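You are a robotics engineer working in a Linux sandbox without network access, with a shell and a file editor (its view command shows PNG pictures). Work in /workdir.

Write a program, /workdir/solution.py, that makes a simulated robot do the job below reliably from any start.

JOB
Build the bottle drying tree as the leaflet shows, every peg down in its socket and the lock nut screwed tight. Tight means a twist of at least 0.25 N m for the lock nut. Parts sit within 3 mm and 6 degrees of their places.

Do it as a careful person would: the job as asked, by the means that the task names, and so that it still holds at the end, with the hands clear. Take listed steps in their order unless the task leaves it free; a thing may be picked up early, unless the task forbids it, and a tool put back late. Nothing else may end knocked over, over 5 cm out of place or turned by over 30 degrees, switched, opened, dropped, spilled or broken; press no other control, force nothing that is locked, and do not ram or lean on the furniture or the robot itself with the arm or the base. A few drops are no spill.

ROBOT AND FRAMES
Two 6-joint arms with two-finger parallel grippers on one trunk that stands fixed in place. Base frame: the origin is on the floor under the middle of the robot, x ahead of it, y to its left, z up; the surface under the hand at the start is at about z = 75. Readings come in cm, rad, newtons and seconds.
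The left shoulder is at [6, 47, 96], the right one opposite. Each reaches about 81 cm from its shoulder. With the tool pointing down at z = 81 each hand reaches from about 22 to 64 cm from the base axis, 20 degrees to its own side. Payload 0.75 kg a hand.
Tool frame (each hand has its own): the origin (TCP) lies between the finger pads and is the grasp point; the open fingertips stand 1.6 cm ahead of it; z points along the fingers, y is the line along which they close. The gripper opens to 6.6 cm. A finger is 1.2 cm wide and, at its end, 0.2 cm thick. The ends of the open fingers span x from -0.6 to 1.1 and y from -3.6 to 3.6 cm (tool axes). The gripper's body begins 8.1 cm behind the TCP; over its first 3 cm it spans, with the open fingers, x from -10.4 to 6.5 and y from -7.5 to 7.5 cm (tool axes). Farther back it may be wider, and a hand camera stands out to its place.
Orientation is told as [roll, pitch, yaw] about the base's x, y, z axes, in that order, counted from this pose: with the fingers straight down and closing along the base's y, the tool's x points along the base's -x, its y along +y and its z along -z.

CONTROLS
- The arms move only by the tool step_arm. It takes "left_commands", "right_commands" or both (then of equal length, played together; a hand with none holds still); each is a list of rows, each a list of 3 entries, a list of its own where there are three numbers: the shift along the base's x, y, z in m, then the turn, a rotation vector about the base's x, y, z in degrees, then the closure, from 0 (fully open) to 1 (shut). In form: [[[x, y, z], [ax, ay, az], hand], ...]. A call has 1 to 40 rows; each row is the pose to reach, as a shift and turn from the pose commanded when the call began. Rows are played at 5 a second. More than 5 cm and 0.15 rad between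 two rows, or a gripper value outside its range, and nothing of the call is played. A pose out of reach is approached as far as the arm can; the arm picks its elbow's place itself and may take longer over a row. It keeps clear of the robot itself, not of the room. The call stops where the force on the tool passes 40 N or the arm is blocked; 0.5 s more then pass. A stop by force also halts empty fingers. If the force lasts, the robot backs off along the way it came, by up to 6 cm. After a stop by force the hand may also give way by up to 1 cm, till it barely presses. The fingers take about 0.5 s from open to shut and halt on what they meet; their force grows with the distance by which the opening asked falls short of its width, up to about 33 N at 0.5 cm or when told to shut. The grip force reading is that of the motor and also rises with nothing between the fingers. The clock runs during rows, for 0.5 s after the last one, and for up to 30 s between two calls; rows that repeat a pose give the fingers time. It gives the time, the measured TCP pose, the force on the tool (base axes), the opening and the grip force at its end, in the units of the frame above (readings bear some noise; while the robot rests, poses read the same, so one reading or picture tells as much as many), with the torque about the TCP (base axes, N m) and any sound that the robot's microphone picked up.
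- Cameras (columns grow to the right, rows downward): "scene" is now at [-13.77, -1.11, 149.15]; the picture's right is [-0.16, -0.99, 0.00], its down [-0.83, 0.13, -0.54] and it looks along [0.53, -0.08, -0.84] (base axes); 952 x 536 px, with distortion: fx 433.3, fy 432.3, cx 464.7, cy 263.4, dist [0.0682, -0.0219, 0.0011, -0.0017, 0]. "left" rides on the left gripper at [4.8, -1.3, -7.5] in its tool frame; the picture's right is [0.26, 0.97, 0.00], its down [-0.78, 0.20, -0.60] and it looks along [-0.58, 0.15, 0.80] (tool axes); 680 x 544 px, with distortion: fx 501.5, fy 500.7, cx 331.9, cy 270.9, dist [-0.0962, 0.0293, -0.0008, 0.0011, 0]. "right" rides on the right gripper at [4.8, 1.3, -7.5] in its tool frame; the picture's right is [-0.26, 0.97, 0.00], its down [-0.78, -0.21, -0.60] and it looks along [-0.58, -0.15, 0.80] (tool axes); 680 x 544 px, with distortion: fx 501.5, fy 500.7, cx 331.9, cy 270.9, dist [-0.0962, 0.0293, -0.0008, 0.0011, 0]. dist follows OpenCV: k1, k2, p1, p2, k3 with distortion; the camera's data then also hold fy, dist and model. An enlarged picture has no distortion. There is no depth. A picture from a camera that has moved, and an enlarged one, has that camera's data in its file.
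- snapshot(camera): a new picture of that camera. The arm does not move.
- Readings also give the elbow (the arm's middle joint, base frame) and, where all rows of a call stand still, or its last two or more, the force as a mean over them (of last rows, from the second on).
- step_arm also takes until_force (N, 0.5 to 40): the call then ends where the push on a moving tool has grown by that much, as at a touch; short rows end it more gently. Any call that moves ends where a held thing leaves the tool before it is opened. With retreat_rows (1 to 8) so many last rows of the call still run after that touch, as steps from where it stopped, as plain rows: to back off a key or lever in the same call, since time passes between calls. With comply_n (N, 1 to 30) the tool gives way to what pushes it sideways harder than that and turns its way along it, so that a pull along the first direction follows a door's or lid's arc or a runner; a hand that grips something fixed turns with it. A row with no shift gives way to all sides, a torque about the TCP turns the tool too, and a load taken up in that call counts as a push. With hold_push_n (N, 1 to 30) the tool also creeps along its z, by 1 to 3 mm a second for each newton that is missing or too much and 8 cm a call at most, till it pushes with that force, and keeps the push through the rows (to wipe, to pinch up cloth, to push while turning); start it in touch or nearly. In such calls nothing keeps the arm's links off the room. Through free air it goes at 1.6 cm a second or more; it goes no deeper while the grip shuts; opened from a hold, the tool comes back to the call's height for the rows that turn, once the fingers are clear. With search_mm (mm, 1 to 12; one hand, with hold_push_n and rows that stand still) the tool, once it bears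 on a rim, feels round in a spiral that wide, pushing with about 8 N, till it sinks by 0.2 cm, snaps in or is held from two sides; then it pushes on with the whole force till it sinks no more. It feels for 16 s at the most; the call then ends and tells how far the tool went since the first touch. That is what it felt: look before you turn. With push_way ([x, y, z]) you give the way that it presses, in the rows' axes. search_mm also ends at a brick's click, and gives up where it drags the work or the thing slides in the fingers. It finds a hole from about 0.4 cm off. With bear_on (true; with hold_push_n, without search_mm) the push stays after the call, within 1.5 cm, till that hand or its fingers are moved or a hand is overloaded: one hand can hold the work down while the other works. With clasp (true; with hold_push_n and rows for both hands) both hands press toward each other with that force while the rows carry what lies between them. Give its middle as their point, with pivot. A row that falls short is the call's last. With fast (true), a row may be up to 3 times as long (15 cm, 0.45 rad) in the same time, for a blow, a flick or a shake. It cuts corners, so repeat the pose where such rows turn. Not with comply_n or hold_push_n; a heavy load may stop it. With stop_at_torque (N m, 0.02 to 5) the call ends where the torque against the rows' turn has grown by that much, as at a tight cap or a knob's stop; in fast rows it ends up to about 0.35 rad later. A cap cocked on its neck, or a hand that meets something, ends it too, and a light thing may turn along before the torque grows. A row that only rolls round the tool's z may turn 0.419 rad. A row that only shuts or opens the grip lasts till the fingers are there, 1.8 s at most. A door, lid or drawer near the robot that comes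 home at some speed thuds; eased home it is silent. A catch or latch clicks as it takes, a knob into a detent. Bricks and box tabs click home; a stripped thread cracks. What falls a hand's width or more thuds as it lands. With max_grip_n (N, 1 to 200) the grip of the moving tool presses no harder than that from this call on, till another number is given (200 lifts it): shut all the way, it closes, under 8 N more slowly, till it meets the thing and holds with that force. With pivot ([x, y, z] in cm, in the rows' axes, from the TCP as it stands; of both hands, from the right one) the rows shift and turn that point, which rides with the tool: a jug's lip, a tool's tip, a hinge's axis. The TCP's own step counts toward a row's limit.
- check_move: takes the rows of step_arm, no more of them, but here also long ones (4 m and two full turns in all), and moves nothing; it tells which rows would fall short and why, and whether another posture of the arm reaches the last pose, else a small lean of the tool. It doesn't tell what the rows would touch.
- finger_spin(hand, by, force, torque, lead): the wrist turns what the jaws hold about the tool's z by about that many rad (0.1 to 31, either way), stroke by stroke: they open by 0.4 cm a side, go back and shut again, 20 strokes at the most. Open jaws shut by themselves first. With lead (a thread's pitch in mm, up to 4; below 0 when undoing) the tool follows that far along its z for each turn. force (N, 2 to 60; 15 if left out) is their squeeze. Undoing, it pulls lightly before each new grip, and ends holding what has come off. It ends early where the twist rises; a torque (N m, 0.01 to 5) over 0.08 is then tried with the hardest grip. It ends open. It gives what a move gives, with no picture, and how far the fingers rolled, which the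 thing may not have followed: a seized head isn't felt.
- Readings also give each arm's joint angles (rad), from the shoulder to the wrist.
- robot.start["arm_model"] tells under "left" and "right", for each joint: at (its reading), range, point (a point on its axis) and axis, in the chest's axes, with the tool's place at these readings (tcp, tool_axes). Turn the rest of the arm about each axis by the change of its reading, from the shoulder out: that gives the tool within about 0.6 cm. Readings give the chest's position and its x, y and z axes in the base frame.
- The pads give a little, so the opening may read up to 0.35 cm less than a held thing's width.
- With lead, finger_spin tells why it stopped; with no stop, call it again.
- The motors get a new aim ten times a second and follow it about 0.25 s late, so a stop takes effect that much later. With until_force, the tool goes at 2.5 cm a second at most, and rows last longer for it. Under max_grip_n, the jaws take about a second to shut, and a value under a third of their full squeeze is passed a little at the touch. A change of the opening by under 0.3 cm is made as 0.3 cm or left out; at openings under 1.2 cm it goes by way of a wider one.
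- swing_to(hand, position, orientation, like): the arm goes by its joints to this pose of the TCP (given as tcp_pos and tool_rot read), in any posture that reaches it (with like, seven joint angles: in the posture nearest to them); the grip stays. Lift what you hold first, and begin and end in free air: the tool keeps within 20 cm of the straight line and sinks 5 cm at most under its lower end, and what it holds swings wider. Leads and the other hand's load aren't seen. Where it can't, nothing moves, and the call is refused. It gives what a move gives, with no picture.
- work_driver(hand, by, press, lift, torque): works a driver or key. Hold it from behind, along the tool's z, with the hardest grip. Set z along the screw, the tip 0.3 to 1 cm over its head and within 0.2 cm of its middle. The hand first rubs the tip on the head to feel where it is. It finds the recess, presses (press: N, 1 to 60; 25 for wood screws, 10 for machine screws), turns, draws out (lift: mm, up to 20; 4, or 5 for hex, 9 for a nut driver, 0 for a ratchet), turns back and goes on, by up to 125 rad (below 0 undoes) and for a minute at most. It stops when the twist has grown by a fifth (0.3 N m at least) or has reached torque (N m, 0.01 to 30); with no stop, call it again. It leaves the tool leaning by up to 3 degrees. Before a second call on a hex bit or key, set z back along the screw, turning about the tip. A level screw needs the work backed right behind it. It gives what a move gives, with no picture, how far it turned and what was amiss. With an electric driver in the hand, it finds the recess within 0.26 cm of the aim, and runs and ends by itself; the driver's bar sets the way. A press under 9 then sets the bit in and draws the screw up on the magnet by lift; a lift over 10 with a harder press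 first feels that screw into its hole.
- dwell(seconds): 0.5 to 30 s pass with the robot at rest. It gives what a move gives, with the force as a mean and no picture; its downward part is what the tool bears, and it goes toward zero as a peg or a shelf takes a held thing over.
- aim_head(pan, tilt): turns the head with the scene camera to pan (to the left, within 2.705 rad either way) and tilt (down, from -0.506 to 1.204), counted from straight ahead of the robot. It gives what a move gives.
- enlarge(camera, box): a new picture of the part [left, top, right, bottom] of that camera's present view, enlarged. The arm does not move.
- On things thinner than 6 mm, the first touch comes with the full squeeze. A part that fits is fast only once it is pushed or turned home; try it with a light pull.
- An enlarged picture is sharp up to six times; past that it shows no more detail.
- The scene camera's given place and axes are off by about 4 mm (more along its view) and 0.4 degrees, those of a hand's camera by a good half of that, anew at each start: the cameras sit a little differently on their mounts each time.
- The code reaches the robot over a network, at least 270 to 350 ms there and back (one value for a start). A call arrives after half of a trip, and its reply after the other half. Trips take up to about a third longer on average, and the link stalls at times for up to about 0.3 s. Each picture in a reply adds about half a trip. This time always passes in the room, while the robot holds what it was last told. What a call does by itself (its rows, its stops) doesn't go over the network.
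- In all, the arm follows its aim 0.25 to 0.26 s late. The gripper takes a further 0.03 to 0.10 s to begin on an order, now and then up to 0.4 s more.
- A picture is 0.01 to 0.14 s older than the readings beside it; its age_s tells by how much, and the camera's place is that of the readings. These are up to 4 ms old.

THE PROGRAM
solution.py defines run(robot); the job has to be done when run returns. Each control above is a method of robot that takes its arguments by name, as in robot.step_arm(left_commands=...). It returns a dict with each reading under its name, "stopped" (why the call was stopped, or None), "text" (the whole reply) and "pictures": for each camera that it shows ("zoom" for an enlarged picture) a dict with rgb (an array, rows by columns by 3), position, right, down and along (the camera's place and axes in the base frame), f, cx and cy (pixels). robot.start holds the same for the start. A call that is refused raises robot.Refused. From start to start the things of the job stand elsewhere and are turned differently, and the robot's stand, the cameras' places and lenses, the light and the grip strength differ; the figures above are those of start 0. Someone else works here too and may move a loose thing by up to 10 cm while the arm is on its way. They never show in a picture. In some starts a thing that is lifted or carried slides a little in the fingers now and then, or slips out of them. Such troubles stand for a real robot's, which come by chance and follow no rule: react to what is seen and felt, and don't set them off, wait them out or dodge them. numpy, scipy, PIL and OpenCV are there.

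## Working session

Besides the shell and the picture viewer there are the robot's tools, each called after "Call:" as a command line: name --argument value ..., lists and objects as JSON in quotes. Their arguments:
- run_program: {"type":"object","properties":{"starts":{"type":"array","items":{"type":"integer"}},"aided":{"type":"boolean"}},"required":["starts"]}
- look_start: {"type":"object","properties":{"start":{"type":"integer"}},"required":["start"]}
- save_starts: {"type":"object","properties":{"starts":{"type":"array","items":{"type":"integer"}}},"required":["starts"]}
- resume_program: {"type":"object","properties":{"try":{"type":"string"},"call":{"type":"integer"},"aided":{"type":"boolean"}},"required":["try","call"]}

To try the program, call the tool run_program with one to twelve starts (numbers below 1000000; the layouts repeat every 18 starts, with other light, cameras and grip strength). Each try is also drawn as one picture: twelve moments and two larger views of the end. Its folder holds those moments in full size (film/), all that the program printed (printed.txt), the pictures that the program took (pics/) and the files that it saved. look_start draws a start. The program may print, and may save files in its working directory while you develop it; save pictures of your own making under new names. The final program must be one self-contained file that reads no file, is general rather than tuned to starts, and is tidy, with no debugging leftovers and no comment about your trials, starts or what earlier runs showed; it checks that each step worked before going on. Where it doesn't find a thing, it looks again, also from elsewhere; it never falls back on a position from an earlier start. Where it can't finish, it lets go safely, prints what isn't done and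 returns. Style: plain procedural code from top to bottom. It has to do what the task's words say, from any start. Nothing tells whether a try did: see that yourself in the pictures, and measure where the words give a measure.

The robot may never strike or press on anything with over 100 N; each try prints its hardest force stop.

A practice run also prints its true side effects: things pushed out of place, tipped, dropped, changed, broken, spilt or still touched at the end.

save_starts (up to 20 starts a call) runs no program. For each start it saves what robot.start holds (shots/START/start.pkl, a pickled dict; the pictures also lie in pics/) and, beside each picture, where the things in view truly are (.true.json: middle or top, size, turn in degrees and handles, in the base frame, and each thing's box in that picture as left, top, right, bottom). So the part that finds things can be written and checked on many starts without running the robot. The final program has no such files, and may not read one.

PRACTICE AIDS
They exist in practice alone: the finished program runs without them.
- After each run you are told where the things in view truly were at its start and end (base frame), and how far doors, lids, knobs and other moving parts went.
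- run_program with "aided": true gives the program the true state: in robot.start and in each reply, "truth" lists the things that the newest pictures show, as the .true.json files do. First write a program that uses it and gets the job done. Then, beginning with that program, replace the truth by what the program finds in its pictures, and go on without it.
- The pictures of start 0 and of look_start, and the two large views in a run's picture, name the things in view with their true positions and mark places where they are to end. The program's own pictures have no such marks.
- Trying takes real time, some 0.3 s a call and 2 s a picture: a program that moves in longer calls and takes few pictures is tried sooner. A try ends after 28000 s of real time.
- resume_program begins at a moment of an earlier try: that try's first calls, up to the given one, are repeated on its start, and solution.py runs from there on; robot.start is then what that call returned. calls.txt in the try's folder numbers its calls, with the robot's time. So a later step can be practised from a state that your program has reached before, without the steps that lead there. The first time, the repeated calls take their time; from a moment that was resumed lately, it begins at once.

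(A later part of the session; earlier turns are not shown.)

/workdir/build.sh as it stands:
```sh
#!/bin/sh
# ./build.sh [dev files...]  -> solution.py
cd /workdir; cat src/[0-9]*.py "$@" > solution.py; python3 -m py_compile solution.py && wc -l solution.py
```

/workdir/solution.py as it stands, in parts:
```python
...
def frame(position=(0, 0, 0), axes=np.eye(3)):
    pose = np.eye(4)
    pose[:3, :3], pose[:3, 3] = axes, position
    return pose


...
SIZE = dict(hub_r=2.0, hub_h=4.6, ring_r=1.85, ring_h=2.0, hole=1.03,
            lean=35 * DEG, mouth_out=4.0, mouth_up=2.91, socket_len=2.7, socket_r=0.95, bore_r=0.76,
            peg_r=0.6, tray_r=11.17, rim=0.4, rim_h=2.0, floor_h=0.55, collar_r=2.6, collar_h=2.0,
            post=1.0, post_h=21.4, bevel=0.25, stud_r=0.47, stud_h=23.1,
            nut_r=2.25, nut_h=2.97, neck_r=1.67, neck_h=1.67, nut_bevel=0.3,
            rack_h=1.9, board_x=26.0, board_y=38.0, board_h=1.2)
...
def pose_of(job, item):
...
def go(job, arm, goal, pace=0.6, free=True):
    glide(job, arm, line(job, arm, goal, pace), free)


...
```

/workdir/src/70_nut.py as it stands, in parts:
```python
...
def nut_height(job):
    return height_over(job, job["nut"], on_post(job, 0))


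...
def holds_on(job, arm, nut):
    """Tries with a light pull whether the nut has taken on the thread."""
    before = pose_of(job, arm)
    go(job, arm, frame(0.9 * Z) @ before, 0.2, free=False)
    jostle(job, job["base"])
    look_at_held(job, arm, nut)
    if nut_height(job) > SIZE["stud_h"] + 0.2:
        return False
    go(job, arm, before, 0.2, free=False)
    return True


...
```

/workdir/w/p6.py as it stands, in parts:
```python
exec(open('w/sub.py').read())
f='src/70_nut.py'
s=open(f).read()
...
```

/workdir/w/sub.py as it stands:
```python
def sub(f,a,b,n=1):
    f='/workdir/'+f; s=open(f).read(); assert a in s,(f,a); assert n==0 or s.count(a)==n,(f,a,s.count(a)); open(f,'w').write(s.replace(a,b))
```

Call:
run_program --starts '[72,76,85,89,74,75]'

```text
start 72: the program ran to its end; ended at 228 s after 79 calls; force stops 0; side effects: none; picture: runs/032_start72/film.png
truly, at the start (base frame, cm): spacer ring middle [36.2, -35.2, 77.2], turned -86.0 degrees; peg hub middle [52.6, -30.1, 78.5], turned -17.0 degrees; long peg middle [49.0, 24.2, 81.9], turned -90.0 degrees; long peg middle [49.0, 19.8, 81.9], turned -90.0 degrees; long peg middle [49.0, 15.4, 81.9], turned -90.0 degrees; long peg middle [49.0, 11.0, 81.9], turned -90.0 degrees; spacer ring middle [28.9, -36.9, 77.2], turned -143.0 degrees; peg hub middle [50.6, -50.6, 77.7], turned -110.0 degrees; long peg middle [54.5, 24.2, 81.9], turned -90.0 degrees; long peg middle [54.5, 19.8, 81.9], turned -90.0 degrees; long peg middle [54.5, 15.4, 81.9], turned -90.0 degrees; long peg middle [54.5, 11.0, 81.9], turned -90.0 degrees; spacer ring middle [62.6, -36.7, 77.2], turned -103.0 degrees; peg hub middle [34.1, -50.8, 77.7], turned 116.0 degrees; short peg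 middle [39.5, 24.2, 80.2], turned -90.0 degrees; short peg middle [39.5, 19.8, 80.2], turned -90.0 degrees
truly, at the end (base frame, cm): spacer ring middle [36.2, -35.2, 77.2], turned -86.0 degrees; peg hub middle [52.6, -30.1, 78.5], turned -17.0 degrees; long peg middle [49.0, 24.2, 81.9], turned -90.0 degrees; long peg middle [49.0, 19.8, 81.9], turned -90.0 degrees; long peg middle [49.0, 15.4, 81.9], turned -90.0 degrees; long peg middle [49.0, 11.0, 81.9], turned -90.0 degrees; spacer ring middle [28.9, -36.9, 77.2], turned -143.0 degrees; peg hub middle [50.6, -50.6, 77.7], turned -110.0 degrees; long peg middle [54.5, 24.2, 81.9], turned -90.0 degrees; long peg middle [54.5, 19.8, 81.9], turned -90.0 degrees; long peg middle [54.5, 15.4, 81.9], turned -90.0 degrees; long peg middle [54.5, 11.0, 81.9], turned -90.0 degrees; spacer ring middle [62.6, -36.7, 77.2], turned -103.0 degrees; peg hub middle [34.0, -50.8, 77.7], turned 116.0 degrees; short peg middle [39.5, 24.2, 80.2], turned -90.0 degrees; short peg middle [39.5, 19.8, 80.2], turned -90.0 degrees
Step 2: test over.
The tree is built and its lock nut is tight.

start 76: the program ran to its end; ended at 246 s after 83 calls; force stops 0; side effects: none; picture: runs/032_start76/film.png
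truly, at the start (base frame, cm): spacer ring middle [52.1, -42.7, 77.2], turned -14.0 degrees; peg hub middle [54.0, -24.8, 78.5], turned -90.0 degrees; long peg middle [49.0, 29.2, 81.9], turned -90.0 degrees; long peg middle [49.0, 24.8, 81.9], turned -90.0 degrees; long peg middle [49.0, 20.4, 81.9], turned -90.0 degrees; long peg middle [49.0, 16.0, 81.9], turned -90.0 degrees; spacer ring middle [28.6, -32.1, 77.2], turned 63.0 degrees; peg hub middle [41.2, -31.5, 78.5], turned 174.0 degrees; long peg middle [54.5, 29.2, 81.9], turned -90.0 degrees; long peg middle [54.5, 24.8, 81.9], turned -90.0 degrees; long peg middle [54.5, 20.4, 81.9], turned -90.0 degrees; long peg middle [54.5, 16.0, 81.9], turned -90.0 degrees; spacer ring middle [45.6, -41.5, 77.2], turned 40.0 degrees; peg hub middle [35.0, -43.0, 78.5], turned -16.0 degrees; short peg middle [39.5, 29.2, 80.2], turned -90.0 degrees; short peg middle [39.5, 24.8, 80.2], turned -90.0 degrees
truly, at the end (base frame, cm): spacer ring middle [52.1, -42.7, 77.2], turned -14.0 degrees; peg hub middle [54.0, -24.8, 78.5], turned -90.0 degrees; long peg middle [49.0, 29.2, 81.9], turned -90.0 degrees; long peg middle [49.0, 24.8, 81.9], turned -90.0 degrees; long peg middle [49.0, 20.4, 81.9], turned -90.0 degrees; long peg middle [49.0, 16.0, 81.9], turned -90.0 degrees; spacer ring middle [28.6, -32.1, 77.2], turned 63.0 degrees; peg hub middle [41.2, -31.5, 78.5], turned 174.0 degrees; long peg middle [54.5, 29.2, 81.9], turned -90.0 degrees; long peg middle [54.5, 24.8, 81.9], turned -90.0 degrees; long peg middle [54.5, 20.4, 81.9], turned -90.0 degrees; long peg middle [54.5, 16.0, 81.9], turned -90.0 degrees; spacer ring middle [45.6, -41.5, 77.2], turned 40.0 degrees; peg hub middle [35.0, -43.0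, 78.5], turned -17.0 degrees; short peg middle [39.5, 29.2, 80.2], turned -90.0 degrees; short peg middle [39.5, 24.8, 80.2], turned -90.0 degrees
Step 1: the lock nut is not where it was.
Step 2: test over.
The tree is built and its lock nut is tight.

start 85: the program ran to its end; ended at 210 s after 76 calls; force stops 0; side effects: none; picture: runs/032_start85/film.png
truly, at the start (base frame, cm): spacer ring middle [45.1, -28.8, 77.2], turned 0.0 degrees; peg hub middle [54.0, -24.8, 78.5], turned -90.0 degrees; long peg middle [49.0, 29.2, 81.9], turned -90.0 degrees; long peg middle [49.0, 24.8, 81.9], turned -90.0 degrees; long peg middle [49.0, 20.4, 81.9], turned -90.0 degrees; long peg middle [49.0, 16.0, 81.9], turned -90.0 degrees; spacer ring middle [29.8, -30.3, 77.2], turned 45.0 degrees; peg hub middle [47.1, -45.7, 77.7], turned 148.0 degrees; long peg middle [54.5, 29.2, 81.9], turned -90.0 degrees; long peg middle [54.5, 24.8, 81.9], turned -90.0 degrees; long peg middle [54.5, 20.4, 81.9], turned -90.0 degrees; long peg middle [54.5, 16.0, 81.9], turned -90.0 degrees; spacer ring middle [38.4, -30.7, 77.2], turned -100.0 degrees; peg hub middle [33.5, -40.2, 78.5], turned 107.0 degrees; short peg middle [39.5, 29.2, 80.2], turned -90.0 degrees; short peg middle [39.5, 24.8, 80.2], turned -90.0 degrees
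truly, at the end (base frame, cm): spacer ring middle [45.1, -28.8, 77.2], turned 0.0 degrees; peg hub middle [54.0, -24.8, 78.5], turned -90.0 degrees; long peg middle [49.0, 29.2, 81.9], turned -90.0 degrees; long peg middle [49.0, 24.8, 81.9], turned -90.0 degrees; long peg middle [49.0, 20.4, 81.9], turned -90.0 degrees; long peg middle [49.0, 16.0, 81.9], turned -90.0 degrees; spacer ring middle [29.8, -30.3, 77.2], turned 45.0 degrees; peg hub middle [47.1, -45.7, 77.7], turned 148.0 degrees; long peg middle [54.5, 29.2, 81.9], turned -90.0 degrees; long peg middle [54.5, 24.8, 81.9], turned -90.0 degrees; long peg middle [54.5, 20.4, 81.9], turned -90.0 degrees; long peg middle [54.5, 16.0, 81.9], turned -90.0 degrees; spacer ring middle [38.4, -30.7, 77.2], turned -100.0 degrees; peg hub middle [33.5, -40.2, 78.5], turned 107.0 degrees; short peg middle [39.5, 29.2, 80.2], turned -90.0 degrees; short peg middle [39.5, 24.8, 80.2], turned -90.0 degrees
Step 2: test over.
The tree is built and its lock nut is tight.

start 89: the program ran to its end; ended at 228 s after 81 calls; force stops 0; side effects: none; picture: runs/032_start89/film.png
truly, at the start (base frame, cm): spacer ring middle [48.3, -44.6, 76.7], turned 35.0 degrees; peg hub middle [58.0, -24.3, 78.5], turned -18.0 degrees; long peg middle [54.0, 29.2, 81.9], turned -90.0 degrees; long peg middle [54.0, 24.8, 81.9], turned -90.0 degrees; long peg middle [54.0, 20.4, 81.9], turned -90.0 degrees; long peg middle [54.0, 16.0, 81.9], turned -90.0 degrees; spacer ring middle [34.7, -36.7, 77.2], turned -176.0 degrees; peg hub middle [66.2, -38.0, 78.5], turned 152.0 degrees; long peg middle [59.5, 29.2, 81.9], turned -90.0 degrees; long peg middle [59.5, 24.8, 81.9], turned -90.0 degrees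; long peg middle [59.5, 20.4, 81.9], turned -90.0 degrees; long peg middle [59.5, 16.0, 81.9], turned -90.0 degrees; spacer ring middle [33.6, -28.4, 77.2], turned 108.0 degrees; peg hub middle [44.0, -35.8, 78.5], turned -90.0 degrees; short peg middle [44.5, 29.2, 80.2], turned -90.0 degrees; short peg middle [44.5, 24.8, 80.2], turned -90.0 degrees
truly, at the end (base frame, cm): spacer ring middle [48.3, -44.6, 76.7], turned 35.0 degrees; peg hub middle [58.0, -24.3, 78.5], turned -18.0 degrees; long peg middle [54.0, 29.2, 81.9], turned -90.0 degrees; long peg middle [54.0, 24.8, 81.9], turned -90.0 degrees; long peg middle [54.0, 20.4, 81.9], turned -90.0 degrees; long peg middle [54.0, 16.0, 81.9], turned -90.0 degrees; spacer ring middle [34.7, -36.7, 77.2], turned -176.0 degrees; peg hub middle [66.2, -38.0, 78.5], turned 152.0 degrees; long peg middle [59.5, 29.2, 81.9], turned -90.0 degrees; long peg middle [59.5, 24.8, 81.9], turned -90.0 degrees; long peg middle [59.5, 20.4, 81.9], turned -90.0 degrees; long peg middle [59.5, 16.0, 81.9], turned -90.0 degrees; spacer ring middle [33.6, -28.4, 77.2], turned 108.0 degrees; peg hub middle [44.0, -35.8, 78.5], turned -90.0 degrees; short peg middle [44.5, 29.2, 80.2], turned -90.0 degrees; short peg middle [44.5, 24.8, 80.2], turned -90.0 degrees
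Step 2: test over.
The tree is built and its lock nut is tight.

start 74: the program ran to its end; ended at 223 s after 81 calls; force stops 0; side effects: none; picture: runs/032_start74/film.png
truly, at the start (base frame, cm): spacer ring middle [52.2, -29.7, 77.2], turned 97.0 degrees; peg hub middle [71.0, -41.2, 78.5], turned -6.0 degrees; long peg middle [59.0, 29.2, 81.9], turned -90.0 degrees; long peg middle [59.0, 24.8, 81.9], turned -90.0 degrees; long peg middle [59.0, 20.4, 81.9], turned -90.0 degrees; long peg middle [59.0, 16.0, 81.9], turned -90.0 degrees; spacer ring middle [59.5, -21.8, 77.2], turned 98.0 degrees; peg hub middle [58.0, -46.8, 77.3], turned -5.0 degrees; long peg middle [64.5, 29.2, 81.9], turned -90.0 degrees; long peg middle [64.5, 24.8, 81.9], turned -90.0 degrees; long peg middle [64.5, 20.4, 81.9], turned -90.0 degrees; long peg middle [64.5, 16.0, 81.9], turned -90.0 degrees; spacer ring middle [60.6, -33.1, 77.2], turned -1.0 degrees; peg hub middle [43.5, -42.2, 78.5], turned 48.0 degrees; short peg middle [49.5, 29.2, 80.2], turned -90.0 degrees; short peg middle [49.5, 24.8, 80.2], turned -90.0 degrees
truly, at the end (base frame, cm): spacer ring middle [52.2, -29.7, 77.2], turned 97.0 degrees; peg hub middle [71.0, -41.2, 78.5], turned -6.0 degrees; long peg middle [59.0, 29.2, 81.9], turned -90.0 degrees; long peg middle [59.0, 24.8, 81.9], turned -90.0 degrees; long peg middle [59.0, 20.4, 81.9], turned -90.0 degrees; long peg middle [59.0, 16.0, 81.9], turned -90.0 degrees; spacer ring middle [59.5, -21.8, 77.2], turned 98.0 degrees; peg hub middle [58.0, -46.8, 77.3], turned -5.0 degrees; long peg middle [64.5, 29.2, 81.9], turned -90.0 degrees; long peg middle [64.5, 24.8, 81.9], turned -90.0 degrees; long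 peg middle [64.5, 20.4, 81.9], turned -90.0 degrees; long peg middle [64.5, 16.0, 81.9], turned -90.0 degrees; spacer ring middle [60.6, -33.1, 77.2], turned -1.0 degrees; peg hub middle [43.5, -42.2, 78.5], turned 48.0 degrees; short peg middle [49.5, 29.2, 80.2], turned -90.0 degrees; short peg middle [49.5, 24.8, 80.2], turned -90.0 degrees
Step 1: test.
Step 2: test over.
The tree is built and its lock nut is tight.

start 75: the program ran to its end; ended at 231 s after 85 calls; force stops 2, the hardest at 40 N; side effects: none; picture: runs/032_start75/film.png
truly, at the start (base frame, cm): spacer ring middle [41.0, -33.5, 77.2], turned 178.0 degrees; peg hub middle [54.0, -34.8, 78.5], turned -90.0 degrees; long peg middle [49.0, 19.2, 81.9], turned -90.0 degrees; long peg middle [49.0, 14.8, 81.9], turned -90.0 degrees; long peg middle [49.0, 10.4, 81.9], turned -90.0 degrees; long peg middle [49.0, 6.0, 81.9], turned -90.0 degrees; spacer ring middle [29.9, -32.8, 77.2], turned -101.0 degrees; peg hub middle [61.6, -49.4, 78.5], turned 75.0 degrees; long peg middle [54.5, 19.2, 81.9], turned -90.0 degrees; long peg middle [54.5, 14.8, 81.9], turned -90.0 degrees; long peg middle [54.5, 10.4, 81.9], turned -90.0 degrees; long peg middle [54.5, 6.0, 81.9], turned -90.0 degrees; spacer ring middle [31.5, -25.7, 77.2], turned 111.0 degrees; peg hub middle [36.9, -46.7, 78.5], turned -112.0 degrees; short peg middle [39.5, 19.2, 80.2], turned -90.0 degrees; short peg middle [39.5, 14.8, 80.2], turned -90.0 degrees
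truly, at the end (base frame, cm): spacer ring middle [40.5, -34.8, 77.2], turned 175.0 degrees; peg hub middle [54.0, -34.8, 78.5], turned -90.0 degrees; long peg middle [49.0, 19.2, 81.9], turned -90.0 degrees; long peg middle [49.0, 14.8, 81.9], turned -90.0 degrees; long peg middle [49.0, 10.4, 81.9], turned -90.0 degrees; long peg middle [49.0, 6.0, 81.9], turned -90.0 degrees; spacer ring middle [29.9, -32.8, 77.2], turned -101.0 degrees; peg hub middle [61.6, -49.4, 78.5], turned 75.0 degrees; long peg middle [54.5, 19.2, 81.9], turned -90.0 degrees; long peg middle [54.5, 14.8, 81.9], turned -90.0 degrees; long peg middle [54.5, 10.4, 81.9], turned -90.0 degrees; long peg middle [54.5, 6.0, 81.9], turned -90.0 degrees; spacer ring middle [31.5, -25.7, 77.2], turned 111.0 degrees; peg hub middle [36.9, -46.7, 78.5], turned -112.0 degrees; short peg middle [39.5, 19.2, 80.2], turned -90.0 degrees; short peg middle [39.5, 14.8, 80.2], turned -90.0 degrees
Step 1: the right arm was stopped: stopped in row 11 (right hand): the force on the tool passed its limit at 40 N (the readings are from after the stop); the commanded pose is now the measured one.
Step 1: the right arm was stopped: stopped in row 7 (right hand): the force on the tool passed its limit at 40 N (the readings are from after the stop); the commanded pose is now the measured one.
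Step 2: test over.
The tree is built and its lock nut is tight.
```

```bash
cd /workdir; for s in 72 76 85 89 74 75; do echo == $s; grep -E "ON_STUD|HOLDS|TROUBLE|BEGIN_STROKE|HUNT|PLAN_NUT" runs/032_start$s/log.txt | sed -E 's/ cpu.*//; s/\| base.*//; s/  +/ /g' | cut -c1-100 | tail -n +2; done
```

```text
== 72
[ 64 124] PLAN_NUT right nut [29.79 -5.38 76.32] az 120 tilt 40
[ 119 240] ON_STUD True [-0.01 0.02 22.85 -0.31 0.04 41.9 ]
[ 125 258] HOLDS True [-0.2 0.13 22.83 -0.95 0.25 41.31]
[ 164 312] ON_STUD True [-0.02 -0. 22.83 -0.05 -0.04 0. ]
[ 167 314] BEGIN_STROKE h 22.83 102..-18 base [ 47.01 -10.38 76.39] -1.0
[ 186 360] ON_STUD True [-0.01 -0.01 22.77 -0.12 -0.09 -0. ]
[ 190 365] BEGIN_STROKE h 22.77 102..-18 base [ 46.97 -10.37 76.39] -1.2
[ 209 416] ON_STUD True [ 0. -0.01 22.71 0.06 -0.18 0. ]
[ 209 416] BEGIN_STROKE h 22.71 102..-18 base [ 46.98 -10.38 76.39] -1.2
[ 214 421] TROUBLE Trouble('test over')
== 76
[ 66 124] PLAN_NUT right nut [30.35 -9.48 76.08] az 119 tilt 40
[ 84 157] TROUBLE Trouble('the lock nut is not where it was')
[ 91 176] HUNT missing [] 
[ 91 176] PLAN_NUT right nut [32.81 -2.26 76.07] az -1 tilt 40
[ 146 284] ON_STUD True [ 0.02 0. 22.81 -0.07 -0.11 -15.01]
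[ 152 303] HOLDS True [ 0.01 -0.02 22.84 -0.34 0.04 -15.17]
[ 191 360] ON_STUD True [-0. -0.01 22.83 0.25 0.05 -0. ]
[ 194 362] BEGIN_STROKE h 22.83 105..-15 base [47.45 -5.91 76.28] -1.7
[ 210 403] ON_STUD True [-0.01 -0.01 22.76 0.26 -0.11 0. ]
[ 210 403] BEGIN_STROKE h 22.76 105..-15 base [47.44 -5.92 76.28] -1.2
[ 227 443] ON_STUD True [-0.01 -0.01 22.7 0.2 -0.11 0. ]
[ 227 443] BEGIN_STROKE h 22.70 105..-15 base [47.41 -5.93 76.29] -1.1
[ 232 446] TROUBLE Trouble('test over')
== 85
[ 63 119] PLAN_NUT right nut [41.69 11.12 76.1 ] az 75 tilt 40
[ 107 214] ON_STUD True [-0.14 -0.01 22.89 0.15 0.07 30.86]
[ 114 234] HOLDS True [-0.14 0. 22.97 -0.13 -0.27 31.25]
[ 152 287] ON_STUD True [-0.01 -0.03 22.88 -0.07 -0.17 -0. ]
[ 156 290] BEGIN_STROKE h 22.88 105..-15 base [47.23 -5.05 76.15] -0.3
[ 171 328] ON_STUD True [-0. -0.02 22.84 -0.1 -0.14 -0. ]
[ 174 330] BEGIN_STROKE h 22.84 105..-15 base [47.25 -5.06 76.16] -0.4
[ 189 373] ON_STUD True [ 0. -0.02 22.77 0.21 -0.16 0. ]
[ 192 376] BEGIN_STROKE h 22.77 105..-15 base [47.19 -5.05 76.18] -0.1
[ 196 381] TROUBLE Trouble('test over')
== 89
[ 63 111] PLAN_NUT right nut [35.33 -8.67 76.21] az 0 tilt 50
[ 120 233] ON_STUD True [-0. -0.02 22.9 0.23 -0. 6.47]
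[ 128 254] HOLDS True [-0.22 -0.05 23.38 -0.25 -0.97 6.71]
[ 166 304] ON_STUD True [ 0. -0.01 22.89 -0.04 -0.11 -0. ]
[ 166 304] BEGIN_STROKE h 22.89 97..-13 base [52.56 -5.13 76.39] 0.6
[ 186 350] ON_STUD True [ 0. -0.02 22.83 0.06 -0.04 0. ]
[ 186 350] BEGIN_STROKE h 22.83 97..-13 base [52.52 -5.12 76.4 ] 0.7
[ 206 399] ON_STUD True [-0. -0.03 22.77 0.03 -0.07 0. ]
[ 211 405] BEGIN_STROKE h 22.77 97..-13 base [52.51 -5.1 76.41] 0.4
[ 214 408] TROUBLE Trouble('test over')
== 74
[ 65 125] PLAN_NUT right nut [39.28 1.15 75.98] az 90 tilt 55
[ 120 243] ON_STUD True [ 0. -0. 22.83 -0.02 0.1 -5.12]
[ 126 252] TROUBLE Trouble('test')
[ 140 281] HUNT missing [] 
[ 164 312] ON_STUD True [ 0.01 -0. 22.83 0.15 0.17 -0.1 ]
[ 168 315] BEGIN_STROKE h 22.83 84..-6 base [57.46 -4.78 76.19] -0.5
[ 183 356] ON_STUD True [-0.01 -0.01 22.79 0.07 0.01 -0.1 ]
[ 187 360] BEGIN_STROKE h 22.79 84..-6 base [57.21 -4.67 76.21] 0.7
[ 202 403] ON_STUD True [-0. -0.01 22.74 0.07 0. -0.18]
[ 205 406] BEGIN_STROKE h 22.74 84..-6 base [57.2 -4.15 76.22] -3.5
[ 209 412] TROUBLE Trouble('test over')
== 75
[ 64 108] PLAN_NUT right nut [28.85 9.12 76.03] az 105 tilt 40
[ 118 223] ON_STUD True [ -0.02 0.02 22.85 0.01 0.24 -37.91]
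[ 118 223] HOLDS False [ -0.02 0.02 22.85 0.01 0.24 -37.91]
[ 125 232] TROUBLE Trouble('the right arm was stopped: stopped in row 11 (right hand): the force on 
[ 137 270] TROUBLE Trouble('the right arm was stopped: stopped in row 7 (right hand): the force on t
[ 146 294] HUNT missing [] 
[ 171 326] ON_STUD True [-0.01 -0.01 22.82 -0. -0.22 0.04]
[ 174 328] BEGIN_STROKE h 22.82 93..-27 base [ 45.3 -21.83 76.03] 16.1
[ 189 368] ON_STUD True [-0.01 -0. 22.76 0.03 -0.23 0.03]
[ 192 371] BEGIN_STROKE h 22.76 93..-27 base [ 45.33 -21.81 76.03] 15.9
[ 208 413] ON_STUD True [-0.01 -0.01 22.69 -0.02 -0.28 0.07]
[ 212 417] BEGIN_STROKE h 22.69 93..-27 base [ 45.35 -21.8 76.03] 15.6
[ 215 421] TROUBLE Trouble('test over')
```

```bash
cd /workdir; c(){ sed -E 's/\[".*joints allow[^"]*",? ?//; s/ lead .*//; s/ cpu.*//' | cut -c1-190; }; for s in 89 85 72; do grep -B6 HOLDS runs/032_start$s/log.txt | c; done
```

```text
[  120   233] LOOK_AT_HELD nut 0.78 pads [ 0.03  0.    2.33 -0.37 50.63] rel [-0.   -0.02 22.9   0.23 -0.    6.47]
[  120   233] ON_STUD True [-0.   -0.02 22.9   0.23 -0.    6.47]
[  124   242] go right tcp [ 52.75  -5.68 102.38] miss [ 0.15 -0.02 -0.55] [-0.86  0.73 -0.84] F [-14.2, -7.3, -5.3] M [-0.1, -0.12, -0.06] w 4.44
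[  124   248] fit 12 surprise 1.8 cam 0.01,0.01 0.01,0.04 | base 0.88/1484 ring 0.89/173 red 0.82/731 red 0.85/730 green 0.77/523 long 0.75/150 long 0.94/209 nut 0.80/1780
[  124   248] LOOK_AT_HELD nut 0.80 pads [ 0.03  0.    2.33 -0.39 49.78] rel [ 0.13 -0.03 23.24  0.9  -0.05  5.62]
[  128   254] go right tcp [ 52.37  -5.75 102.52] miss [-0.23 -0.09  0.48] [ 0.09 -0.44  0.2 ] F [20.6, 11.8, 2.8] M [-0.2, 0.13, 0.19] w 4.44
[  128   254] HOLDS True [-0.22 -0.05 23.38 -0.25 -0.97  6.71]
[  107   214] LOOK_AT_HELD nut 0.72 pads [ 0.04  0.2   2.46 74.98 40.41] rel [-0.14 -0.01 22.89  0.15  0.07 30.86]
[  107   214] ON_STUD True [-0.14 -0.01 22.89  0.15  0.07 30.86]
[  111   223] go right tcp [ 47.27  -5.29 102.41] miss [-0.01 -0.   -0.52] [-0.17 -0.05  0.27] F [-16.7, -10.4, -7.8] M [0.19, -0.22, -0.16] w 4.43
[  111   228] fit 12 surprise 1.8 cam 0.01,0.01 0.01,0.02 | base 0.82/1427 ring 0.97/248 ring 0.96/270 red 0.84/345 red 0.85/721 green 0.48/247 long 0.85/277 long 0.87/171 long 0.90/154 nut 
[  111   228] LOOK_AT_HELD nut 0.71 pads [ 0.02  0.2   2.46 74.88 40.17] rel [-0.15  0.01 23.28  0.12 -0.01 31.14]
[  114   234] go right tcp [ 47.28  -5.31 102.1 ] miss [-0.01 -0.02  0.08] [ 0.1  -0.32  0.36] F [12.4, 8.5, 0.6] M [-0.17, 0.17, 0.12] w 4.43
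[  114   234] HOLDS True [-0.14  0.   22.97 -0.13 -0.27 31.25]
[  119   240] LOOK_AT_HELD nut 0.67 pads [  0.06  -0.14   2.42 120.65  39.82] rel [-0.01  0.02 22.85 -0.31  0.04 41.9 ]
[  119   240] ON_STUD True [-0.01  0.02 22.85 -0.31  0.04 41.9 ]
[  122   247] go right tcp [ 46.65 -10.15 102.3 ] miss [-0.19  0.06 -0.8 ] [ 0.2   1.41 -0.47] F [-6.1, -11.2, -17.6] M [0.24, -0.33, 0.15] w 4.46
[  122   253] fit 12 surprise 7.1 cam 0.02,0.02 0.04,0.06 | base 0.77/1551 d0.23,0.5 ring 0.92/494 ring 0.96/271 red 0.83/1218 red 0.80/371 nut 0.66/1754
[  122   253] LOOK_AT_HELD nut 0.66 pads [  0.06  -0.14   2.42 120.51  38.72] rel [-0.04  0.05 22.9   0.    0.13 41.13]
[  125   258] go right tcp [ 46.44 -10.04 102.18] miss [-0.41  0.17 -0.01] [ 0.06  0.49 -0.26] F [8.5, 16.7, 4.3] M [-0.26, 0.5, -0.34] w 4.46
[  125   258] HOLDS True [-0.2   0.13 22.83 -0.95  0.25 41.31]
```

```bash
cd /workdir; export OMP_NUM_THREADS=1; cat > w/p7.py <<'EOF'
exec(open('w/sub.py').read())
f='src/70_nut.py'
sub(f,'''    before = pose_of(job, arm)
    go(job, arm, frame(0.9 * Z) @ before, 0.2, free=False)''','''    before, height = pose_of(job, arm), nut_height(job)
    go(job, arm, frame(1.1 * Z) @ before, 0.2, free=False)''')
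sub(f,'if nut_height(job) > SIZE["stud_h"] + 0.2:','if nut_height(job) > height + 0.3:')
EOF
python w/p7.py; ./build.sh; awk 'length>120{print NR": "length}' solution.py; python w/dry.py 2 2>&1 | cut -c1-60; ./build.sh w/debug.py; cp -r src bak/src_k
```

```text
2104 solution.py
2 sim 1988 pics 233 strokes 16 cpu 25 | ring (2s) show14 red
2215 solution.py
```

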